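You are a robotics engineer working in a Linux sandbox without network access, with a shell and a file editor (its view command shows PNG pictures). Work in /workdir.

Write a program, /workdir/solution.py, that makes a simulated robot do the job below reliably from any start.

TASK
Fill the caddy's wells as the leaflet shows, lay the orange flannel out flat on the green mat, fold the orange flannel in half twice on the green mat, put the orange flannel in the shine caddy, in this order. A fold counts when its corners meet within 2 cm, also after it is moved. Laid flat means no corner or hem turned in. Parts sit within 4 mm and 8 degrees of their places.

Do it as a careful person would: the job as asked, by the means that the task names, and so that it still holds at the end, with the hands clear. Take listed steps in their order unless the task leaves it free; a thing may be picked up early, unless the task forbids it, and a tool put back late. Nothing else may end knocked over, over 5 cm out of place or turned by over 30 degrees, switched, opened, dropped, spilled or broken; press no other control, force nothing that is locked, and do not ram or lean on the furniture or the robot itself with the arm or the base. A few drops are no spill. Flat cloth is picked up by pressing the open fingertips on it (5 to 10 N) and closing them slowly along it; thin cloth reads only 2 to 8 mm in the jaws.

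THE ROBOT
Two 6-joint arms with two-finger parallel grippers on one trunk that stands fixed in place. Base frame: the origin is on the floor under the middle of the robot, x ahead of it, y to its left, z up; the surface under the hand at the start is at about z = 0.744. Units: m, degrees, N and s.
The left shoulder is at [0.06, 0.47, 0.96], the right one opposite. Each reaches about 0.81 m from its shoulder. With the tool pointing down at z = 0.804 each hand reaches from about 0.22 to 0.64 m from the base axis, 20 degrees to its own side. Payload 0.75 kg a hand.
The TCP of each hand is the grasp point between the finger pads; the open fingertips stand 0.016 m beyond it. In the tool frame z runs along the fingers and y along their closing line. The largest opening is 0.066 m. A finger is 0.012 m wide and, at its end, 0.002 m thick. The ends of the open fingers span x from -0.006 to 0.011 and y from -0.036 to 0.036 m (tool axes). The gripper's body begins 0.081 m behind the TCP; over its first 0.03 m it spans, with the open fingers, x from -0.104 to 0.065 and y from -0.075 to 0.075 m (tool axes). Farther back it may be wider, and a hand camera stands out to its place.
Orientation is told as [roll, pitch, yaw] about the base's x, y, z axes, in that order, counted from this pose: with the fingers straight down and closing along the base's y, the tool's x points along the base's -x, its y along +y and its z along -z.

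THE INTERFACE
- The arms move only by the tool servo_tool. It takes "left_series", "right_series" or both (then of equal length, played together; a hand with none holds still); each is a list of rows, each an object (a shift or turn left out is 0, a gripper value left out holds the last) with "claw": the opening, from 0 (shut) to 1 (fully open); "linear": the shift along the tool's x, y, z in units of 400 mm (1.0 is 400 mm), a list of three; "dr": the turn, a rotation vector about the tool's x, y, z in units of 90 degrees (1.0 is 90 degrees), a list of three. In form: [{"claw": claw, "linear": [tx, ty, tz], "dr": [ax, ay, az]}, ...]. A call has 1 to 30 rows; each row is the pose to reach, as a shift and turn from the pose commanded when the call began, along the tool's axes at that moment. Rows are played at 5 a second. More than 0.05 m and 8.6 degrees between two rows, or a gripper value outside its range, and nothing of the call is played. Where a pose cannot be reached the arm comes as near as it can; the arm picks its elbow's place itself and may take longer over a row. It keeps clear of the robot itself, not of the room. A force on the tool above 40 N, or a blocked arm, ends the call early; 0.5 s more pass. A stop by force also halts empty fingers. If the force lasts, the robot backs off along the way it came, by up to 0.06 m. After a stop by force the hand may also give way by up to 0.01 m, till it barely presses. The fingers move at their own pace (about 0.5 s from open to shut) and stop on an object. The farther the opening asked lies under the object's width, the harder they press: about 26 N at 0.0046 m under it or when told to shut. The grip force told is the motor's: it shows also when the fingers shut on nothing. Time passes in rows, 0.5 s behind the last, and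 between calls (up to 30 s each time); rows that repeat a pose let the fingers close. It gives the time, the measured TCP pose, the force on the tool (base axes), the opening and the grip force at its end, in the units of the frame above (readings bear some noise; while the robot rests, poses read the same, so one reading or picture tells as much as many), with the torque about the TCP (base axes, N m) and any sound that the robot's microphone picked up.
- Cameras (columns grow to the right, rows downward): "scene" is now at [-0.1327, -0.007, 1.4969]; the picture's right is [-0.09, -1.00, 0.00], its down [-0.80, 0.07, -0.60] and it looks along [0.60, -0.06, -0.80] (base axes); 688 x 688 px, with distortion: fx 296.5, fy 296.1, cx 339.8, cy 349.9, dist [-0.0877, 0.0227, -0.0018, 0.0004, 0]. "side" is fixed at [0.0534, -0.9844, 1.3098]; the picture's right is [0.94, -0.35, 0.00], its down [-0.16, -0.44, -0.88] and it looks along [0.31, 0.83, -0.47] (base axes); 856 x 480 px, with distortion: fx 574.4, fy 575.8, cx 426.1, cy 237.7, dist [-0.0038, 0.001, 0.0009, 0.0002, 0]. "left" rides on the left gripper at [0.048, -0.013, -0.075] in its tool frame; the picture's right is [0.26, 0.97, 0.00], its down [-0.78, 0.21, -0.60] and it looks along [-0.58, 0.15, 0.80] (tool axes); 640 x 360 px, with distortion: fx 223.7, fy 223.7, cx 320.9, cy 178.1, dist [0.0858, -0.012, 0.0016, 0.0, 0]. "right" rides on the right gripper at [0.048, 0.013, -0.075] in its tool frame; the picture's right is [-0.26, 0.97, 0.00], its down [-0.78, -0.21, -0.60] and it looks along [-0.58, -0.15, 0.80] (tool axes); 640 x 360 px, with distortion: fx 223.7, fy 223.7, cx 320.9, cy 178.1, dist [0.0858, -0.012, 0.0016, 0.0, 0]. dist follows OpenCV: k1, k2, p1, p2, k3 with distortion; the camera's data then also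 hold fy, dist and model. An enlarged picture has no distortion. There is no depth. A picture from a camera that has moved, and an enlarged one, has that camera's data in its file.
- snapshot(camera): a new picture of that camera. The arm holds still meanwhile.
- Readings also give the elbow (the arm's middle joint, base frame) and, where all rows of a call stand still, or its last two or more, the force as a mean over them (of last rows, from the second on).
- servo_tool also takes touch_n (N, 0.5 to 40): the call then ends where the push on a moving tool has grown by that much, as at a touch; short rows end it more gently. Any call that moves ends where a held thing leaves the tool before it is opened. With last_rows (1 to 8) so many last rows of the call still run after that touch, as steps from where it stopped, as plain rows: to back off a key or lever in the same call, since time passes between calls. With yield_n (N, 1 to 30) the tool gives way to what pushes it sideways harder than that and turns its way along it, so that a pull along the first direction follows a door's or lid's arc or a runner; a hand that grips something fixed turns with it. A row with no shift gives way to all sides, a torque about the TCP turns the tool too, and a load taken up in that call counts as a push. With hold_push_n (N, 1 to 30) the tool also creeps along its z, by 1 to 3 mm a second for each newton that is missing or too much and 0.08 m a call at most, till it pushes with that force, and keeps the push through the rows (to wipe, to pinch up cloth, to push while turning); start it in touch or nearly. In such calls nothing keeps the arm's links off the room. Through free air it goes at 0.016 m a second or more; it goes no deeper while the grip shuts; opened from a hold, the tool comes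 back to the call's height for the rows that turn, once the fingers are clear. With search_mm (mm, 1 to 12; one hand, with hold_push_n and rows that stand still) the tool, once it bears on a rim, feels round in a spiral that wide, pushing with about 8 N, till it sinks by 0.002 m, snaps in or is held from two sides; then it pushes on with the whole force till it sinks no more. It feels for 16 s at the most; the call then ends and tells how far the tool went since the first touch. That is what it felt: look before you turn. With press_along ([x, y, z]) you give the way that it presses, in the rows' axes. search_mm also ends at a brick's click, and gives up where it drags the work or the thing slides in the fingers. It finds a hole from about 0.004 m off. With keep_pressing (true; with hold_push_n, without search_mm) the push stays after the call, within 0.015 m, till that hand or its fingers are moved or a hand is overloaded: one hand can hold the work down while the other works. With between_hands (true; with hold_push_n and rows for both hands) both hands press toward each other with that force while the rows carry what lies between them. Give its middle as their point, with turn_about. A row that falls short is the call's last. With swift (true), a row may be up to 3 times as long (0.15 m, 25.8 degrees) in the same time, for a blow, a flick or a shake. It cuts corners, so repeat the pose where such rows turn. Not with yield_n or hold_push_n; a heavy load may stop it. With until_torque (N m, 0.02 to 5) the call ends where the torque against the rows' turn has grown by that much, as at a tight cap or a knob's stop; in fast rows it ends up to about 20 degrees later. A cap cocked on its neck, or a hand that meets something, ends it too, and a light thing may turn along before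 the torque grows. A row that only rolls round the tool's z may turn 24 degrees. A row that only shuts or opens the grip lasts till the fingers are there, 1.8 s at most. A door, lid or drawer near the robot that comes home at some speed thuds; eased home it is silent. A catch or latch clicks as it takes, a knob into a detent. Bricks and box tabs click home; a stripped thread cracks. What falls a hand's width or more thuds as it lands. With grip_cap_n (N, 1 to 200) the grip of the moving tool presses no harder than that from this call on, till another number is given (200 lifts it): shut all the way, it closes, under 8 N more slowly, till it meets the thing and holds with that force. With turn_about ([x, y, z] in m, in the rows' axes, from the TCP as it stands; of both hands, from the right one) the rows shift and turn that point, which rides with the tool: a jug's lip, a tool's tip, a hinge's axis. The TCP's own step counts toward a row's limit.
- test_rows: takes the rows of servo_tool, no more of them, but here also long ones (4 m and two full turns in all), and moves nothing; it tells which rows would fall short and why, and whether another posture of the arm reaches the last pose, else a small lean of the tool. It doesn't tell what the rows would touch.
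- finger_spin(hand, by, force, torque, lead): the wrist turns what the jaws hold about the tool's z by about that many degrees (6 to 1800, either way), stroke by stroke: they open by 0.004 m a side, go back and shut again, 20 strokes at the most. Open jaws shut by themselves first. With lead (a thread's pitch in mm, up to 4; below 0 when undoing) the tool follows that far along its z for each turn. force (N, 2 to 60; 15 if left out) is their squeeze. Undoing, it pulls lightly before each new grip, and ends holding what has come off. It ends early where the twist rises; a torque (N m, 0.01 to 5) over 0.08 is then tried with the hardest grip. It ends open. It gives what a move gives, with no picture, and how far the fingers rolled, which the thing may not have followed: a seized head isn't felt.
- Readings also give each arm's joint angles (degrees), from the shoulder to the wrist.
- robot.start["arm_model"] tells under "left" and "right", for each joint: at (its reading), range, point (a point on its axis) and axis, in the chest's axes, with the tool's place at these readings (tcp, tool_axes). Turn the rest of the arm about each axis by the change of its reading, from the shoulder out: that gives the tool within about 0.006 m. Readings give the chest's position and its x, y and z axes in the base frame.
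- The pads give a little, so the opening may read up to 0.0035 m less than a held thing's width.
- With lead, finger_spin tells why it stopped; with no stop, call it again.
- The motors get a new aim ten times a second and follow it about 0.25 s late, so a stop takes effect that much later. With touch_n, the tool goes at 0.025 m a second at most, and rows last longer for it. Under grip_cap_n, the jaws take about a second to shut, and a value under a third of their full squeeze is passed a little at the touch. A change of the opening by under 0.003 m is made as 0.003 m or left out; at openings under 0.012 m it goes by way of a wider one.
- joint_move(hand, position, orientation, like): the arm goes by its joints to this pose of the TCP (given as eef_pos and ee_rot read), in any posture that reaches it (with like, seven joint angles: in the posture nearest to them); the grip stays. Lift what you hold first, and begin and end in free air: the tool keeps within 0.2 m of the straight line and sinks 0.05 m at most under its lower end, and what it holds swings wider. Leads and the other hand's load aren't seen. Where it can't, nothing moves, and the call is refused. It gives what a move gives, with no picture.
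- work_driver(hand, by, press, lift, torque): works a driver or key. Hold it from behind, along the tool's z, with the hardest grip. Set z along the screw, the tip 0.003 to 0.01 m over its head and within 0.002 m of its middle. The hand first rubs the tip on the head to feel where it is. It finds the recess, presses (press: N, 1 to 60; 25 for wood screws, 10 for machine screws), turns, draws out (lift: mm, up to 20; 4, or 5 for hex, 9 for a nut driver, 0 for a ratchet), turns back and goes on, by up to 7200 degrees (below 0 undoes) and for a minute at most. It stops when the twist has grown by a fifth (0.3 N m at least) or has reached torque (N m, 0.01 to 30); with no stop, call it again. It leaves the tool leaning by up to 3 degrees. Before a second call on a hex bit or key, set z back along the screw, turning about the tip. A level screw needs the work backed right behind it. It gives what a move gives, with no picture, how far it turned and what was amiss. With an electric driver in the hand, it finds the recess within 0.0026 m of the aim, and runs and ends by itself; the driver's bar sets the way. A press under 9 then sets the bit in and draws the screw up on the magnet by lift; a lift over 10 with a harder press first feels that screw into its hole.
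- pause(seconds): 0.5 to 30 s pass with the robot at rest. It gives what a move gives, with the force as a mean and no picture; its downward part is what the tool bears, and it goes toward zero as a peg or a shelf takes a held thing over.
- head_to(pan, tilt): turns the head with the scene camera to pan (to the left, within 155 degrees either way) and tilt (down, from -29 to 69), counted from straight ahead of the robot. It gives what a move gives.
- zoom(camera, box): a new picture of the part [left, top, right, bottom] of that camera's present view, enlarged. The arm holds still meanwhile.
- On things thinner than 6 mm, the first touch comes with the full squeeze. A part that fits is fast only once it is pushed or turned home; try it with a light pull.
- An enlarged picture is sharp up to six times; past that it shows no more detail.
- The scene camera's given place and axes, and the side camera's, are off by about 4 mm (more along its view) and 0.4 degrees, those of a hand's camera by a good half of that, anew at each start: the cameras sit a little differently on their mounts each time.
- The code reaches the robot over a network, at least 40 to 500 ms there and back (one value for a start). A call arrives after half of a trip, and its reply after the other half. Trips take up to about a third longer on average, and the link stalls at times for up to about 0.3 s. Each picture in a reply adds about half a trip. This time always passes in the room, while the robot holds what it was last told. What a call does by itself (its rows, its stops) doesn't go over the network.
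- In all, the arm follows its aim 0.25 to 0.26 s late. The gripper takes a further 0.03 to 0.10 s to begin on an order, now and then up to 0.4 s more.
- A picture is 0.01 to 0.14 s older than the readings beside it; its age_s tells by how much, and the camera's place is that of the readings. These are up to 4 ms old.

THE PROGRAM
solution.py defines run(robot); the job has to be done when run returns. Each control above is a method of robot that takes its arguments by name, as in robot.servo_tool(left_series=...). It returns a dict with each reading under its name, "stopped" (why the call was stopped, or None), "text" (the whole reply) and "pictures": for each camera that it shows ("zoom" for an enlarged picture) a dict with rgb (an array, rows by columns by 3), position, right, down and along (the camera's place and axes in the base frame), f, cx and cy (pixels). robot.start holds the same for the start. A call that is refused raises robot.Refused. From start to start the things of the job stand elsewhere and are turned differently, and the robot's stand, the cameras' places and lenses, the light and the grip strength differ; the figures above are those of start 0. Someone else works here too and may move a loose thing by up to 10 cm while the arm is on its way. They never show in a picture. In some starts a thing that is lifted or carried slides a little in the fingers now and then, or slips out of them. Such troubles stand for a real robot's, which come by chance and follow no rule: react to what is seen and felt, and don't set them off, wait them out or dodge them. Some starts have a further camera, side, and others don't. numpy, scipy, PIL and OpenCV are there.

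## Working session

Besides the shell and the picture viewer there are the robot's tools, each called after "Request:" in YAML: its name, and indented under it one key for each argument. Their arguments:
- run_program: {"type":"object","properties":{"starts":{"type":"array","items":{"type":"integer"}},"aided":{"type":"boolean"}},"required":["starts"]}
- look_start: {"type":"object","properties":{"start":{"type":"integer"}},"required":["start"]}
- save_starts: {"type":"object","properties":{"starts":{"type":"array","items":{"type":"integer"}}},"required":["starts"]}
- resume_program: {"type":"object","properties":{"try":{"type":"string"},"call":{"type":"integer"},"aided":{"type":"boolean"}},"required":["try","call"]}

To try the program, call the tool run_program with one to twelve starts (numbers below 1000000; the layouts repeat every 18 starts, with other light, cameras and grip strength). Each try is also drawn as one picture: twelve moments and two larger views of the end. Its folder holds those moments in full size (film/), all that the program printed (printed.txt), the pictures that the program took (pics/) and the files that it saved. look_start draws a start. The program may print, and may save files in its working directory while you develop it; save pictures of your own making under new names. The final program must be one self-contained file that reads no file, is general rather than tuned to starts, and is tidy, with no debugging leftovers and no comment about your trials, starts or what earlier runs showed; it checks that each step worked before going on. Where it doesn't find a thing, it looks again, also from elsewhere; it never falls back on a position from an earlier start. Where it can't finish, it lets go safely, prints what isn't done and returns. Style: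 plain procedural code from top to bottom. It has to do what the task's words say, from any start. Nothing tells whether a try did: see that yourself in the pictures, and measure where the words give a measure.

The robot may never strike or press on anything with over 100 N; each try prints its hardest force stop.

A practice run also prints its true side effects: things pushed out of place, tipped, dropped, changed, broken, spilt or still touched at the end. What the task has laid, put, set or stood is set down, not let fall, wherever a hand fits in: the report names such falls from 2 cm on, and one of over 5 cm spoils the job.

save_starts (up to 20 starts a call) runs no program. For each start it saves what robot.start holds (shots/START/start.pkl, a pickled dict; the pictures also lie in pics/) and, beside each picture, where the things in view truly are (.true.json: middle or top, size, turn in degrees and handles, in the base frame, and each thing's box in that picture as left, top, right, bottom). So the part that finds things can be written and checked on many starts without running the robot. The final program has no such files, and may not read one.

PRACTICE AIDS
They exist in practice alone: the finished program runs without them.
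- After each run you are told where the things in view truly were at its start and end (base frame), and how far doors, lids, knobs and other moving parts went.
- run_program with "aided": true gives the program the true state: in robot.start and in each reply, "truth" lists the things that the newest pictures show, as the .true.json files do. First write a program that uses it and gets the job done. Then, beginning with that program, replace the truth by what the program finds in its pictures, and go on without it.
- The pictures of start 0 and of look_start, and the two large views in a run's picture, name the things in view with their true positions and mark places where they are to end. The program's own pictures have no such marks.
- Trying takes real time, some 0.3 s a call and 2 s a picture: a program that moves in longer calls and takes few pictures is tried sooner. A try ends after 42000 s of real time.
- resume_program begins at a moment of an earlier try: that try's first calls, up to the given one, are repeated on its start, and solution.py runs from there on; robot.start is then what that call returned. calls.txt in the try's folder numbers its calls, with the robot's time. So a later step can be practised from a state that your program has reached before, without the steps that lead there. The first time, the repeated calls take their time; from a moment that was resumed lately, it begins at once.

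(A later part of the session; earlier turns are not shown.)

View /workdir/pics/m.png

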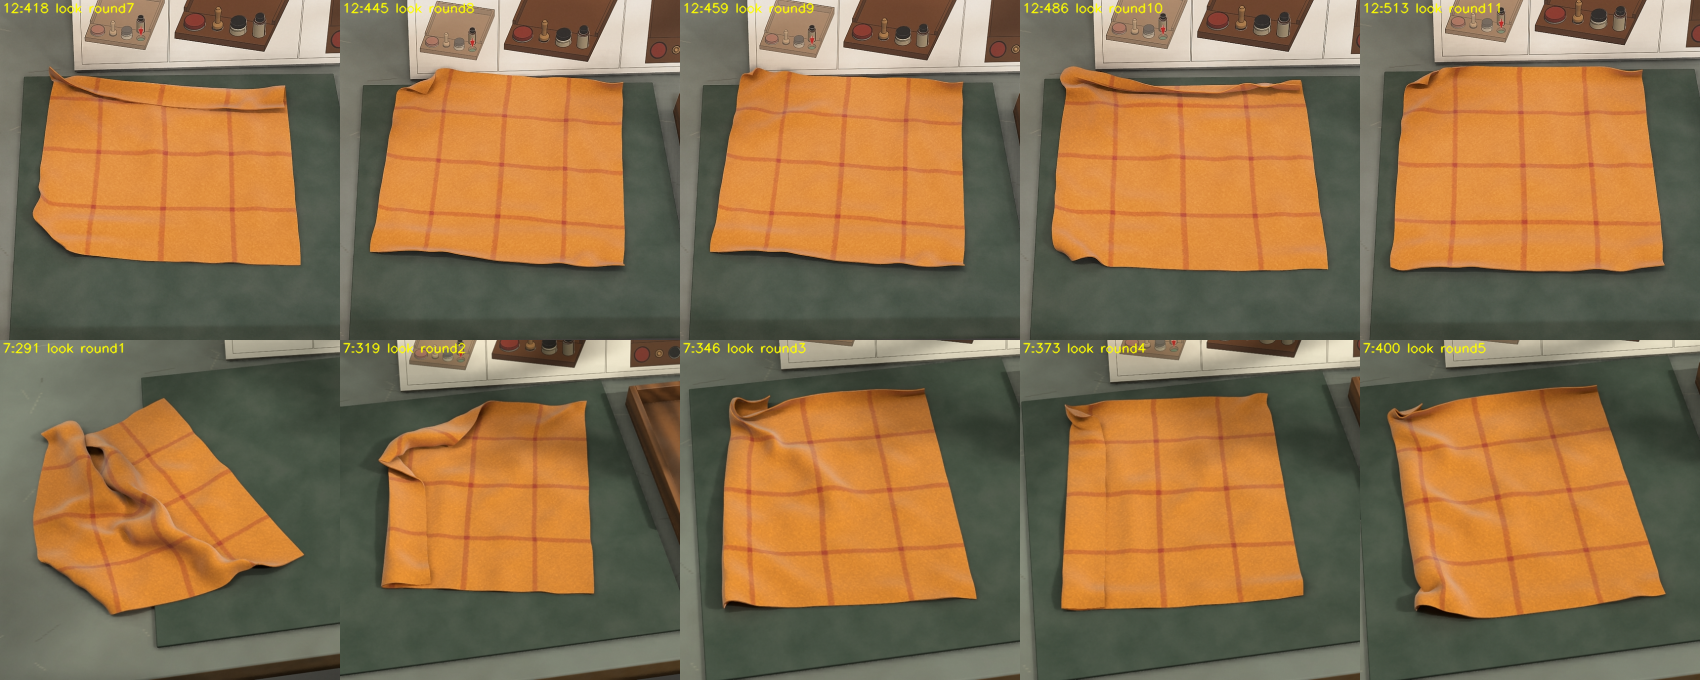

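```bash
cd /workdir && ls dev | head -150 && wc -l dev/[1-9][0-9]_*.py && cat dev/dbg.py
```

```text
10_core.py
20_survey.py
25_hands.py
30_parts.py
35_flannel.py
40_cloth.py
45_hems.py
50_flatten.py
60_fold.py
70_stow.py
80_job.py
__pycache__
_cache.py
_dbl12.py
_flat12.py
_flat3.py
_laid12.py
_quart12.py
_slid12.py
_state.py
_v.py
base0.py
both.sh
build.sh
cache.py
calls.py
cl.sh
corners.py
crops.py
dbg.py
dry.py
e1.py
e10.py
e11.py
e12.py
e13.py
e14.py
e15.py
e16.py
e17.py
e18.py
e19.py
e2.py
e20.py
e21.py
e22.py
e23.py
e24.py
e25.py
e26.py
e27.py
e28.py
e29.py
e3.py
e30.py
e31.py
e32.py
e33.py
e34.py
e35.py
e4.py
e40.py
e41.py
e42.py
e43.py
e44.py
e45.py
e46.py
e47.py
e48.py
e49.py
e5.py
e6.py
e7.py
e8.py
e9.py
ed.py
ex.py
fl.sh
fl2.sh
last.sh
lg.sh
load.py
mont.py
obs1.pkl
old_cloth.py
old_flannel.py
old_flatten.py
old_flatten2.py
old_flatten3.py
old_flatten4.py
old_flatten5.py
old_fold.py
old_fold10.py
old_fold11.py
old_fold12.py
old_fold13.py
old_fold2.py
old_fold3.py
old_fold4.py
old_fold5.py
old_fold6.py
old_fold7.py
old_fold8.py
old_fold9.py
old_hems.py
old_hems2.py
old_parts.py
old_parts2.py
old_parts3.py
old_stow.py
old_stow_e44.py
peeks.py
resume.py
seq.py
sh.sh
shape.py
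show.sh
sim.py
t1.py
t10.py
t11.py
t12.py
t13.py
t14.py
t15.py
t16.py
t17.py
t18.py
t19.py
t2.py
t20.py
t21.py
t22.py
t23.py
t24.py
t25.py
t26.py
t27.py
t28.py
t29.py
t3.py
t30.py
t31.py
t32.py
t33.py
t34.py
t4.py
t40.py
t41.py
   459 dev/10_core.py
   368 dev/20_survey.py
   126 dev/25_hands.py
   498 dev/30_parts.py
   188 dev/35_flannel.py
   165 dev/40_cloth.py
   133 dev/45_hems.py
   140 dev/50_flatten.py
   110 dev/60_fold.py
    35 dev/70_stow.py
    35 dev/80_job.py
  2257 total


import pickle, time, copy, base64, zlib
CALLS = []
VIEWS = []
MARKS = {}
BASE = [0]
_command = command
def command(name, **arguments):
    try:
        reply = _command(name, **arguments)
    except state["robot"].Refused as e:
        log("REFUSED", name, str(e)[:200]); raise
    if reply.get("truth"):
        state.setdefault("truth", {}).update({t["name"]: t for t in reply["truth"]})
    CALLS.append((name, arguments, {k: v for k, v in reply.items() if k not in ("pictures",)}))
    if reply.get("stopped"): log("STOPPED", name, str(reply["stopped"])[:150])
    for m in re.findall(r"\w+ hand out of reach.*", reply.get("text", "")): log("SHORT", m[:5], m[55:160])
    return reply
def _keep(f):
    def g(*a, **k):
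        v = f(*a, **k); VIEWS.append((len(CALLS), dict({k: x for k, x in v.items() if k != "rgb"}, truth=dict(state.get("truth", {}))))); return v
    return g
hand_view, scene_zoom, scene_view = _keep(hand_view), _keep(scene_zoom), _keep(scene_view)
def log(*a):
    with np.printoptions(precision=4, suppress=True, linewidth=250), open("log.txt", "a") as f:
        print(BASE[0] + len(CALLS), "t%.0f" % state["readings"]["clock"], *a, file=f)
def thing(name):
    return state.get("truth", {}).get(name) or [t for t in state["robot"].start["truth"] if t["name"] == name][0]
def show(hand, tag=""):
    p, R = hand_pose(hand); g, G = state["goal"][hand]; r = state["readings"]
    log(tag, hand, p, "miss", np.round((p - g) * 1000, 1), np.round(np.degrees(turn_between(G, R)), 1), "F", r[hand + "_wrist_force"], "w", r[hand + "_grip_width"], r[hand + "_finger_force"])
def _plain():
    s = {k: v for k, v in state.items() if k not in ("robot", "lens", "readings")}
    s["lens"] = dict({k: v for k, v in state["lens"].items() if k not in ("rgb", "colours")}, shape=state["lens"]["rgb"].shape)
    s["readings"] = {k: v for k, v in state["readings"].items() if k not in ("pictures", "text", "truth")}
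    return copy.deepcopy(s)
def mark(name):
    MARKS[name] = (BASE[0] + len(CALLS), _plain()); log("MARK", name); dump()
def restore(robot):
    ms = pickle.loads(zlib.decompress(base64.b64decode(SAVED)))
    n, s = min(ms if isinstance(ms, list) else [ms], key=lambda m: abs(m[1]["readings"]["clock"] - robot.start["clock"]) + np.abs(np.subtract(m[1]["readings"]["left_eef_pos"], robot.start["left_eef_pos"])).sum() * 1000)
    BASE[0] = n; state["push"] = {h: 0.0 for h in HANDS}; state["astray"] = set(); state.update(s); state["robot"] = robot
    state["lens"]["rgb"] = np.zeros(state["lens"]["shape"], np.uint8)
    log("RESTORED", robot.start.get("clock"))
def dump():
    pickle.dump((CALLS, VIEWS, _plain()), open("log.pkl", "wb")); pickle.dump(MARKS, open("marks.pkl", "wb"))
def guarded(f):
    def run(robot):
        try:
            f(robot)
        except Exception:
            import traceback
            log(traceback.format_exc()); print(traceback.format_exc().splitlines()[-1][-80:])
        dump()
    return run
def prepare(robot):
    begin(robot)
    key = tuple(round(float(v), 2) for v in (state["lens"]["f"], state["lens"]["cx"]))
    known = [v for k, v in pickle.loads(zlib.decompress(base64.b64decode(CACHE))).items() if k[-2:] == key]
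    park(HANDS)
    if known:
        state.update(known[0])
        for hand in HANDS: state["goal"][hand] = hand_pose(hand)
        log("cached calibration")
    else:
        survey()
        for hand in HANDS:
            calibrate(hand); park([hand])
        mark("calibrated")
def cloth(tag=""):
    t = thing("orange flannel"); c = np.array(t["own_corners"])
    log("CLOTH", tag, t["lies_open"], t["own_corners"], "top", t["top_z"], "sides", np.linalg.norm(c - np.roll(c, 1, 0), axis=1))
    return c + np.r_[state["mat"][:2] - thing("green mat")["top"][:2], 0]
def cloth_now():
    return np.array(thing("orange flannel")["own_corners"])
def look(tag, centre=None, r=0.22):
    m = state["mat"] if centre is None else centre
    scene_zoom(corners_of([m[0], m[1], 0], (r, r), MAT_Z if centre is None else centre[2]))
    return cloth(tag)
STYLE = {"rounds": 12, "tries": 1, "jaws": 0.05, "grip": 0.06, "bias": 0.004}
PEEK = set()
def pairs(c): return np.round(1000 * np.sort([np.linalg.norm(a - b) for i, a in enumerate(c) for b in c[:i]]))
def seen(tag):
    f = look_at_flannel(); VIEWS[-1][1]["tag"] = tag
    c = cloth("%s A %.3f S %s G %s N %.0f %s" % (tag, f["area"] / FLANNEL ** 2, np.round(f["sides"] * 1000), np.round(f["gaps"] * 1000), 1000 * near_hem(f, state["mat"][2])[2], state["why"]))
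    mark(tag + "." * sum(k.rstrip(".") == tag for k in MARKS))
    if "fold" in tag or "carried" in tag or "missed" in tag: log("PAIRS", pairs(c))
    return f, c
def peek(hands, tag):
    for hand in hands:
        if tag in ("push", "shut", "up", "laid", "opened", "swept"):
            r = state["readings"]; g = state["goal"][hand]
            log("  ", tag, hand, tips_of(hand), "miss", np.round((hand_pose(hand)[0] - g[0]) * 1000, 1), "lean %.0f" % math.degrees(math.acos(min(-g[1][2, 2], 1))), "Fz", r[hand + "_wrist_force"][2], "w", r[hand + "_grip_width"], r[hand + "_finger_force"])
        if tag in PEEK and tag not in ("hang", "laid", "opened"): hand_view(hand, (140, 30, 500, 270)); VIEWS[-1][1]["tag"] = "s " + tag + " " + hand
    if tag in ("down", "opened") and "both" in PEEK:
        state["lens"] = state["lens"]; scene_zoom(corners_of([0.38, 0, 0], (0.01, 0.01), MAT_Z)); cloth(tag)
    if tag in PEEK and tag in ("hang", "laid", "opened"):
        m = np.mean([tips_of(h) for h in hands], 0); m[2] = (m[2] + MAT_Z) / 2
        scene_zoom(corners_of([m[0], m[1], 0], (0.2 if tag == "hang" else 0.12,) * 2, m[2])); VIEWS[-1][1]["tag"] = "look " + tag; cloth(tag)
```

```bash
cd /workdir && cat dev/10_*.py dev/25_*.py
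```

```text
"""Fills the shine caddy, lays the flannel flat, folds it twice and puts it in the caddy."""
import itertools
import math
import re

import cv2
import numpy as np
from scipy.ndimage import gaussian_filter1d, maximum_filter1d
from scipy.optimize import least_squares
from scipy.spatial.transform import Rotation

# ---------------------------------------------------------------- the robot

HANDS = ("left", "right")
SIDE = {"left": 1.0, "right": -1.0}
SHOULDER = {hand: np.array([0.06, 0.47 * SIDE[hand], 0.96]) for hand in HANDS}
UPPER_ARM, FOREARM, WRIST_TO_TCP = 0.3058, 0.300, 0.1997
TIP = 0.016  # the fingertips beyond the TCP
FULL_OPENING = 0.066
JOINT_LOW = np.radians([-170, -85, 14, -150, 12, -165])
JOINT_HIGH = np.radians([170, 79.5, 160, 150, 120, 165])
JOINT_FRICTION = np.array([0.0031, 0.0139, 0.0120, 0.0032, 0.0041, 0.0071])  # rad of command lost to friction
JOINT_SOFTNESS = np.array([0.0, 0.029, 0.030, 0.045, 0.045, 0.056])  # rad of sag per unit of gravity load
JOINT_STIFFNESS = np.array([50.0, 300.0, 250.0, 12.0, 42.0, 12.0])  # N m for each rad
FINGERTIP = np.array([0.003, 0.0, TIP])  # midway between the ends of the fingers, in tool axes
PLATFORM_X, PLATFORM_Z = 0.18, 0.83  # front edge and top of the robot's stand
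UP = np.array([0.0, 0.0, 1.0])
FINGERS_DOWN = np.diag([-1.0, 1.0, -1.0])

# What the program knows: the robot, its last readings, its calibration and the places of things.
state = {}


class Trouble(Exception):
    """A step could not be done."""


# ---------------------------------------------------------------- geometry

def unit(v):
    return v / max(np.linalg.norm(v), 1e-12)


def turn(vector):
    return Rotation.from_rotvec(vector).as_matrix()


def turn_between(start, end):
    """The rotation vector, in base axes, that takes one set of axes to another."""
    return Rotation.from_matrix(end @ start.T).as_rotvec()


def at_height(point, z):
    return np.array([point[0], point[1], z])


def heading(angle):
    return np.array([math.cos(angle), math.sin(angle), 0.0])


def bearing(vector):
    return math.atan2(vector[1], vector[0])


def wrapped(angle, period=2 * math.pi):
    return (angle + period / 2) % period - period / 2


def from_frame(frame, points):
    """Base coordinates of points given in a level frame (x, y, yaw)."""
    return np.asarray(points, float) @ turn(UP * frame[2]).T + [frame[0], frame[1], 0.0]


def to_frame(frame, points):
    return (np.asarray(points, float) - [frame[0], frame[1], 0.0]) @ turn(UP * frame[2])


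# ---------------------------------------------------------------- kinematics

def joints_of(hand, position, axes):
    """The six joint angles that give a TCP pose, with the elbow up."""
    reach = position - WRIST_TO_TCP * axes[:, 2] - SHOULDER[hand]
    out, length = unit(at_height(reach, 0.0)), np.linalg.norm(reach)
    across = np.array([-out[1], out[0], 0.0])
    cosine = (UPPER_ARM ** 2 + length ** 2 - FOREARM ** 2) / (2 * UPPER_ARM * length)
    rise = math.atan2(reach[2], reach @ out) + math.acos(min(cosine, 1.0))
    forearm = unit(reach - UPPER_ARM * (math.cos(rise) * out + math.sin(rise) * UP))
    hinge = unit(np.cross(forearm, axes[:, 2]))
    return np.array([
        bearing(out), math.pi / 2 - rise, rise - math.atan2(forearm[2], forearm @ out),
        math.atan2(np.cross(across, hinge) @ forearm, across @ hinge),
        math.acos(np.clip(forearm @ axes[:, 2], -1, 1)),
        math.atan2(np.cross(hinge, axes[:, 1]) @ axes[:, 2], hinge @ axes[:, 1])])


def arm_shape(hand, q):
    """Elbow, wrist, wrist hinge axis and tool axes for six joint angles."""
    out = heading(q[0])
    across = np.array([-out[1], out[0], 0.0])
    elbow = SHOULDER[hand] + UPPER_ARM * (math.sin(q[1]) * out + math.cos(q[1]) * UP)
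    forearm = math.sin(q[1] + q[2]) * out + math.cos(q[1] + q[2]) * UP
    hinge = math.cos(q[3]) * across + math.sin(q[3]) * np.cross(forearm, across)
    z = math.cos(q[4]) * forearm + math.sin(q[4]) * np.cross(hinge, forearm)
    y = math.cos(q[5]) * hinge + math.sin(q[5]) * np.cross(z, hinge)
    return elbow, elbow + FOREARM * forearm, hinge, np.array([np.cross(y, z), y, z]).T


def pose_of(hand, q):
    _, wrist, _, axes = arm_shape(hand, q)
    return wrist + WRIST_TO_TCP * axes[:, 2], axes


def gravity_load(hand, q):
    """The pull of the arm's weight on each joint, as a lever length."""
    elbow, wrist, hinge, axes = arm_shape(hand, q)
    tcp = wrist + WRIST_TO_TCP * axes[:, 2]
    out, shoulder = heading(q[0]), SHOULDER[hand]
    hand_moment = np.cross(tcp - wrist - 0.04 * axes[:, 0], -UP)
    return np.array([0.0, (elbow + tcp - 2 * shoulder) @ out, (0.7 * wrist + 0.3 * tcp - elbow) @ out,
                     hand_moment @ unit(wrist - elbow), hand_moment @ hinge, hand_moment @ axes[:, 2]])


def joint_error(hand, q, errors):
    """How far the joints truly stand beyond their readings."""
    load = gravity_load(hand, q)
    return errors[:6] + errors[6:12] * load + errors[12:18] * np.tanh(load / 0.01)


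def true_pose(hand, q, errors):
    position, axes = pose_of(hand, q + joint_error(hand, q, errors))
    return position + errors[18:21] + axes @ errors[21:24], axes


def readings_for(hand, position, axes):
    """The joint readings at which the tool truly has this pose."""
    errors = state["errors"][hand]
    q = joints_of(hand, position - errors[18:21] - axes @ errors[21:24], axes)
    return q - joint_error(hand, q - errors[:6], errors)


def within_reach(hand, position, axes):
    q = readings_for(hand, position, axes)
    return bool(np.all(q > JOINT_LOW) and np.all(q < JOINT_HIGH))


def tool_axes(facing, lean=np.zeros(3)):
    """Fingers down with the camera looking along a bearing, then the tips swung toward lean (rad)."""
    return turn(np.cross(lean, UP)) @ turn(UP * facing) @ FINGERS_DOWN


def attitude(axes):
    """The facing and the lean of these tool axes."""
    lean = math.acos(min(-axes[2, 2], 1.0)) * unit(at_height(axes[:, 2], 0.0))
    return bearing(turn(np.cross(UP, lean)) @ -axes[:, 0]), lean


def outward(hand, position):
    return unit(at_height(position - SHOULDER[hand], 0.0))


# ---------------------------------------------------------------- moving

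def command(name, **arguments):
    reply = getattr(state["robot"], name)(**arguments)
    if "left_eef_pos" in reply:
        state["readings"] = reply
    return reply


def read_pose(hand):
    readings = state["readings"]
    axes = Rotation.from_euler("xyz", readings[hand + "_ee_rot"], degrees=True).as_matrix() @ FINGERS_DOWN
    return np.array(readings[hand + "_eef_pos"]), axes


def read_joints(hand):
    return joints_of(hand, *read_pose(hand))


def hand_pose(hand):
    """Where the tool truly is."""
    return true_pose(hand, read_joints(hand), state["errors"][hand])


def opening(hand):
    return state["readings"][hand + "_grip_width"]


def give(hand, q):
    """How far each joint gives way for each newton that pushes the fingertips up."""
    heights = [(position + axes @ FINGERTIP)[2] for position, axes in (pose_of(hand, q + step) for step in 1e-5 * np.eye(7, 6))]
    return (np.array(heights[:6]) - heights[6]) / 1e-5 / JOINT_STIFFNESS


def motor_aim(hand, q, going):
    """The pose to command so that the soft joints, going this way, come to rest at readings q."""
    aim = q - JOINT_SOFTNESS * gravity_load(hand, q) + JOINT_FRICTION * going + state["trim"][hand]
    return pose_of(hand, aim - state["push"][hand] * give(hand, q) if state["push"][hand] else aim)


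def play(aims, claws=None, **options):
    """Plays lists of commanded poses, for one hand or both, in one call."""
    series = {}
    for hand, poses in aims.items():
        origin, frame = state["aim"][hand]
        rows = [{"linear": (frame.T @ (position - origin) / 0.4).tolist(),
                 "dr": (frame.T @ turn_between(frame, axes) / (math.pi / 2)).tolist()} for position, axes in poses]
        for row, claw in zip(rows, (claws or {}).get(hand, [])):
            row["claw"] = float(np.clip(claw, 0.0, 1.0))
        series[hand + "_series"] = rows
    reply = command("servo_tool", **series, **options)
    short = re.search(r"hand out of reach.*?row (\d+)", reply["text"])
    for hand, poses in aims.items():
        state["aim"][hand] = poses[int(short[1]) - 1 if short else -1]
        if reply["stopped"]:
            take_stock(hand)
        elif short:
            state["goal"][hand] = hand_pose(hand)
            state["astray"].add(hand)
    return dict(reply, stopped=reply["stopped"] or short)


def take_stock(hand):
    """Takes the pose that the readings tell as the goal, after a call that ended at a place of its own."""
    state["goal"][hand] = hand_pose(hand)
    state["going"][hand], state["push"][hand] = np.zeros(6), 0.0
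    state["aim"][hand] = motor_aim(hand, read_joints(hand), 0.0)
    state["astray"].add(hand)


def blend(hand, start, end, share, swing):
    """A pose between two others: on the straight line, or swinging round the shoulder.

    The wrist rolls the way that its range allows, which is not always the shorter one."""
    first, last = start[0] - SHOULDER[hand], end[0] - SHOULDER[hand]
    angle = wrapped(bearing(last) - bearing(first))
    (facing, lean), (end_facing, end_lean) = attitude(start[1]), attitude(end[1])
    roll = wrapped(end_facing - bearing(last)) - wrapped(facing - bearing(first))
    swung, whole = turn(UP * angle * share * swing), turn(-UP * angle * swing)
    return (SHOULDER[hand] + swung @ (first + share * (whole @ last - first)),
            tool_axes(facing + share * (angle + roll), swung @ (lean + share * (whole @ end_lean - lean))))


def follow(paths, step=0.03, swing=False, jaws=None, widths=None, **options):
    """Takes the hands together through lists of true poses, at most step metres a row.

    With jaws, their opening changes evenly to that width on the way; widths gives an opening for each row."""
    aims = {hand: [] for hand in paths}
    for leg in range(len(next(iter(paths.values())))):
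        ends = {hand: (state["goal"][hand], path[leg]) for hand, path in paths.items()}
        count = 1
        for hand, (start, end) in ends.items():
            middle = blend(hand, start, end, 0.5, swing)
            for a, b in ((start, middle), (middle, end)):
                count = max(count, math.ceil(2 * np.linalg.norm(b[0] - a[0]) / step - 1e-6),
                            math.ceil(2 * np.linalg.norm(turn_between(a[1], b[1])) / 0.11))
        for hand, (start, end) in ends.items():
            last = readings_for(hand, *start)
            for row in range(1, count + 1):
                q = readings_for(hand, *blend(hand, start, end, row / count, swing))
                state["going"][hand] = np.clip(state["going"][hand] + (q - last) / 0.002, -1, 1)
                aims[hand].append(motor_aim(hand, q, state["going"][hand]))
                last = q
            state["goal"][hand] = end
    aims = short_rows(aims)
    rows = len(next(iter(aims.values())))
    claws = {} if jaws is None else {hand: claw_ramp(hand, jaws, rows) for hand in aims}
    if widths is not None:
        claws = {hand: np.r_[widths, [widths[-1]] * rows][:rows] / FULL_OPENING for hand in aims}
    for first in range(0, rows, 30):
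        reply = play({hand: poses[first:first + 30] for hand, poses in aims.items()},
                     {hand: ramp[first:first + 30] for hand, ramp in claws.items()}, **options)
        if reply["stopped"]:
            break
    return reply


def claw_ramp(hand, width, rows):
    return np.linspace(opening(hand), width, rows + 1)[1:] / FULL_OPENING


def short_rows(aims):
    """Splits the rows that would be too long to be played."""
    split = {hand: [] for hand in aims}
    for row in range(len(next(iter(aims.values())))):
        ends = {hand: (poses[row - 1] if row else state["aim"][hand], poses[row]) for hand, poses in aims.items()}
        count = math.ceil(max(max(np.linalg.norm(b[0] - a[0]) / 0.049, np.linalg.norm(turn_between(a[1], b[1])) / 0.147,
                                  1.0) for a, b in ends.values()))
        for hand, (start, end) in ends.items():
            split[hand] += [blend(hand, start, end, (k + 1) / count, False) for k in range(count)]
    return split


def move(hand, position, axes=None, **options):
    return follow({hand: [(position, state["goal"][hand][1] if axes is None else axes)]}, **options)


def settle(hands, tolerance=0.001, tries=4):
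    """Nudges the joints until the hands rest at their goals, within a tolerance or one for each axis."""
    for _ in range(tries):
        aims = {}
        for hand in hands:
            if np.linalg.norm((hand_pose(hand)[0] - state["goal"][hand][0]) / tolerance) > 1:
                wanted = readings_for(hand, *state["goal"][hand])
                miss = wanted - read_joints(hand)
                miss[np.abs(miss) < 0.0006] = 0.0
                reverse = miss * state["going"][hand] < 0
                state["trim"][hand] = np.clip(state["trim"][hand] + np.where(reverse, 0.5, 1.0) * miss, -0.04, 0.04)
                state["going"][hand] = np.where(miss != 0, np.sign(miss) * np.where(reverse, 0.7, 1.0),
                                                state["going"][hand])
                aims[hand] = [motor_aim(hand, wanted, state["going"][hand])]
        if not aims:
            break
        play(short_rows(aims))


def set_jaws(widths, rows=1, **options):
    """Opens or closes the jaws of some hands to the given widths, over so many rows."""
    claws = {hand: claw_ramp(hand, width, rows) for hand, width in widths.items()}
    return play({hand: [state["aim"][hand]] * rows for hand in widths}, claws, **options)


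def reset_aim(hand):
    """Commands the present goal outright, so that the commanded pose is known again. Only in free air."""
    state["trim"][hand] = np.zeros(6)
    position, axes = motor_aim(hand, readings_for(hand, *state["goal"][hand]), state["going"][hand])
    angles = Rotation.from_matrix(axes @ FINGERS_DOWN).as_euler("xyz", degrees=True)
    try:
        command("joint_move", hand=hand, position=position.tolist(), orientation=angles.tolist(),
                like=state["readings"][hand + "_joint angles"])
        state["aim"][hand] = (position, axes)
        state["astray"].discard(hand)
    except state["robot"].Refused:
        take_stock(hand)


def park(hands):
    """Lifts the hands and swings them aside, out of the scene camera's view of the bench."""
    paths = {}
    for hand in hands:
        position, axes = state["goal"][hand]
        state["trim"][hand] = np.zeros(6)
        out = outward(hand, position)
        span = min((position - SHOULDER[hand]) @ out, 0.4)
        facing = math.radians(35) * SIDE[hand]
        rest = at_height(SHOULDER[hand] + 0.27 * heading(facing), 1.06)
        if np.linalg.norm(position - rest) > 0.08:
            paths[hand] = [(at_height(SHOULDER[hand] + span * out, 1.0), tool_axes(bearing(out))),
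                           (rest, tool_axes(facing))]
    if paths:
        follow(paths, step=0.04, swing=True)
    for hand in sorted(state["astray"] & set(hands)):
        reset_aim(hand)


# ---------------------------------------------------------------- cameras

def camera_axes(view):
    return np.array([view["right"], view["down"], view["along"]]).T


def placed(view, position, axes):
    return dict(view, position=position, right=axes[:, 0], down=axes[:, 1], along=axes[:, 2])


def project(view, points):
    local = (np.asarray(points, float) - view["position"]) @ camera_axes(view)
    depth = np.maximum(local[..., 2], 1e-3)
    x, y = np.clip(local[..., 0] / depth, -2, 2), np.clip(local[..., 1] / depth, -2, 2)
    k1, k2, p1, p2, k3 = view.get("dist", np.zeros(5))
    r2 = x * x + y * y
    scale = 1 + r2 * (k1 + r2 * (k2 + r2 * k3))
    u = x * scale + 2 * p1 * x * y + p2 * (r2 + 2 * x * x)
    v = y * scale + p1 * (r2 + 2 * y * y) + 2 * p2 * x * y
    return np.stack([view["f"] * u + view["cx"], view.get("fy", view["f"]) * v + view["cy"]], -1)


def sight_lines(view, pixels):
    matrix = np.array([[view["f"], 0, view["cx"]], [0, view.get("fy", view["f"]), view["cy"]], [0, 0, 1]])
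    flat = cv2.undistortPoints(np.array(pixels, float).reshape(-1, 1, 2), matrix,
                               np.array(view.get("dist", np.zeros(5)), float))[:, 0]
    return np.c_[flat, np.ones(len(flat))] @ camera_axes(view).T


def on_level(view, pixels, z):
    """Where the lines of sight through pixels meet a level plane."""
    lines = sight_lines(view, pixels)
    return view["position"] + lines * ((z - view["position"][2]) / lines[:, 2])[:, None]


def sample(image, pixels):
    """Values of a picture at pixels; zero outside it."""
    shape = pixels.shape[:-1]
    flat = pixels.reshape(-1, 2).astype(np.float32)
    grid = np.resize(flat, (-(-max(len(flat), 1) // 1024), 1024, 2))
    values = cv2.remap(image, grid, None, cv2.INTER_LINEAR)
    return values.reshape((-1,) + image.shape[2:])[:len(flat)].reshape(shape + image.shape[2:])


def level_grid(low, high, cell, z):
    xs, ys = np.meshgrid(np.arange(low[0], high[0], cell), np.arange(low[1], high[1], cell), indexing="ij")
    return np.stack([xs, ys, np.full_like(xs, z)], -1)


def corrected_scene(view, errors):
    return placed(view, view["position"] + errors[:3], turn(errors[3:6]) @ camera_axes(view))


def scene_view():
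    view = command("snapshot", camera="scene")["pictures"]["scene"]
    state["lens"] = view
    return corrected_scene(view, state["scene errors"])


def scene_zoom(points):
    """An enlarged picture from the scene camera that holds these points."""
    pixels = project(corrected_scene(state["lens"], state["scene errors"]), points)
    size = np.array(state["lens"]["rgb"].shape[1::-1], float)
    half = min(max(np.ptp(pixels, axis=0).max() / 2, size[0] / 12), size.min() / 2)
    middle = np.clip((pixels.min(0) + pixels.max(0)) / 2, half, size - half)
    view = command("zoom", camera="scene", box=np.r_[middle - half, middle + half].tolist())["pictures"]["zoom"]
    return corrected_scene(view, state["scene errors"])


def corrected_hand(view, errors):
    position, axes = true_pose(view["hand"], view["joints"], errors)
    mount, mount_axes = state["mount"][view["hand"]]
    mount, mount_axes = mount + errors[24:27], turn(errors[27:30]) @ mount_axes
    return dict(placed(view, position + axes @ mount, axes @ mount_axes), mount=(mount, mount_axes),
                tool=(position, axes))


def in_tool_frame(view):
    return placed(view, *view["mount"])


def hand_view(hand, box=None):
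    """A picture from a hand's camera, or an enlarged part of it."""
    if box is None:
        view = command("snapshot", camera=hand)["pictures"][hand]
    else:
        view = command("zoom", camera=hand, box=[float(v) for v in box])["pictures"]["zoom"]
    mount, mount_axes = state["mount"][hand]
    axes = Rotation.from_matrix(camera_axes(view) @ mount_axes.T).as_matrix()
    view = dict(view, hand=hand, opening=opening(hand), joints=joints_of(hand, view["position"] - axes @ mount, axes))
    return corrected_hand(view, state["errors"][hand])


def begin(robot):
    state.update(robot=robot, readings=robot.start, lens=robot.start["pictures"]["scene"], goal={}, going={}, aim={},
                 mount={}, errors={hand: np.zeros(30) for hand in HANDS}, trim={hand: np.zeros(6) for hand in HANDS})
    state["scene errors"], state["push"], state["astray"] = np.zeros(6), {hand: 0.0 for hand in HANDS}, set()
    for hand in HANDS:
        view, (position, axes) = robot.start["pictures"][hand], read_pose(hand)
        state["mount"][hand] = (axes.T @ (view["position"] - position),
                                Rotation.from_matrix(axes.T @ camera_axes(view)).as_matrix())
        take_stock(hand)
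        reset_aim(hand)



# ---------------------------------------------------------------- placing the fingertips

# Points that enclose the gripper's body, the housing on its front and the camera on its back, in tool axes.
HAND_HULL = np.array([[x, y, z] for x in (-0.035, 0.035) for y in (-0.075, 0.075) for z in (-0.075, -0.15)]
                     + [[x, y, z] for x, z in ((-0.104, -0.081), (-0.13, -0.11), (-0.11, -0.15), (0.068, -0.06))
                        for y in (-0.028, 0.028)])


def tips_at(point, axes):
    return point - axes @ FINGERTIP, axes


def tips_of(hand):
    position, axes = hand_pose(hand)
    return position + axes @ FINGERTIP


def shifted(pose, shift):
    return pose[0] + shift, pose[1]


def level(vector):
    return unit(at_height(vector, 0.0))


def other(hand):
    return HANDS[hand == "left"]


def nearer_first(point):
    return sorted(HANDS, key=lambda hand: np.linalg.norm(point - SHOULDER[hand]))


def surface_at(points):
    """The points on the bench, the mat or the caddy under or over these."""
    points = np.array(points, float)
    in_caddy = to_frame(state["caddy"], points)[..., :2]
    on_mat = np.all(np.abs(to_frame(state["mat"], points)[..., :2]) < MAT_HALF + 0.01, -1)
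    points[..., 2] = np.where(np.all(np.abs(in_caddy) < CADDY_HALF, -1),
                              np.where(in_caddy[..., 0] < DECK_BACK, DECK_Z, TRAY_Z), np.where(on_mat, MAT_Z, BENCH_Z))
    return points


def is_free(hand, position, axes, width=0.05):
    """Whether a pose is within reach, with a little to spare, and clear of bench, robot's stand and leaflet."""
    if not within_reach(hand, position + 0.012 * outward(hand, position) - 0.01 * UP, axes):
        return False
    fingers = [[x * (0.008 + 0.3 * rise), y * (width / 2 + 0.004 + 0.55 * rise), TIP - rise]
               for rise in np.arange(0.036, 0.08, 0.006) for x in (1, -1) for y in (1, -1)]
    shape = np.r_[HAND_HULL, fingers]
    aim = motor_aim(hand, readings_for(hand, position, axes), 0.0)
    hull = position + shape @ axes.T
    both = np.r_[hull, aim[0] + shape @ aim[1].T]
    beyond = to_frame(state["mat"], hull)[:, 0] - MAT_HALF - 0.5 * (hull[:, 2] - BENCH_Z)
    return bool(hull[:, 2].min() > MAT_Z + 0.006 and not np.any((both[:, 0] < PLATFORM_X) & (both[:, 2] < PLATFORM_Z + 0.005))
                and not np.any((beyond > 0) & (hull[:, 2] < 1.03) & (hull[:, 1] < state["mat"][1] + 0.13)))


def leaning(hand, point, facing, toward, leans, tilt=np.zeros(3)):
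    """The first free pose with the fingertips at a point, among those that lean toward a direction by these degrees."""
    for lean in leans:
        pose = tips_at(point, tool_axes(facing, np.radians(lean * toward + tilt)))
        if is_free(hand, *pose):
            return pose
    return None


def carrying(hand, point, facing, tilt=np.zeros(3), least=0):
    """A free pose with the fingertips at a point, or as near it as there is one, leaning no more than it must."""
    home = at_height(SHOULDER[hand] + 0.35 * heading(-0.7 * SIDE[hand]), max(point[2], 0.9))
    for share in np.linspace(0, 1, 41):
        place = point + share * (home - point)
        pose = (leaning(hand, place, facing, outward(hand, place), range(least, 75, 2), tilt)
                or leaning(hand, place, facing, -heading(0), range(3, 31, 3), tilt))
        if pose is not None:
            return pose
    raise Trouble("a place is out of reach")


def apart(poses):
    """Whether the two hands are clear of each other in these poses."""
    hulls = [poses[hand][0] + HAND_HULL @ poses[hand][1].T for hand in HANDS]
    ways = np.array([heading(angle) + slope * UP for angle in np.arange(0, 6.3, 0.1) for slope in (-0.4, -0.2, 0, 0.2, 0.4)]).T
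    return bool(np.any((hulls[0] @ ways).min(0) > (hulls[1] @ ways).max(0)))


def go(poses, shift=np.zeros(3), **options):
    return follow({hand: [shifted(pose, shift)] for hand, pose in poses.items()}, **options)


def goals(hands):
    return {hand: state["goal"][hand] for hand in hands}


def approach(poses, height=0.07):
    """Brings hands from where they are to a height over their poses, keeping well above the bench."""
    paths = {}
    for hand, pose in poses.items():
        above = shifted(pose, height * UP)
        on_way = blend(hand, state["goal"][hand], above, 0.6, True)
        paths[hand] = [(at_height(on_way[0], max(on_way[0][2], 0.93)), on_way[1]), above]
    follow(paths, step=0.045, swing=True)


def push_down(hands, push):
    """The options of a call in which the hands press straight down."""
    down = np.zeros(3)
    for hand in hands:
        high, low = (pose_of(hand, readings_for(hand, *shifted(state["goal"][hand], z * UP))) for z in (0.0, -0.01))
        down += unit(low[0] - high[0]) @ state["aim"][hand][1]
    return {"hold_push_n": push, "press_along": unit(down).tolist()}


def pitched(facing, pitch):
    return tool_axes(facing, pitch * heading(facing))


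def facing_of(hand):
    return attitude(state["goal"][hand][1])[0]


def held_point(hand):
    position, axes = state["goal"][hand]
    return position + axes @ FINGERTIP
```

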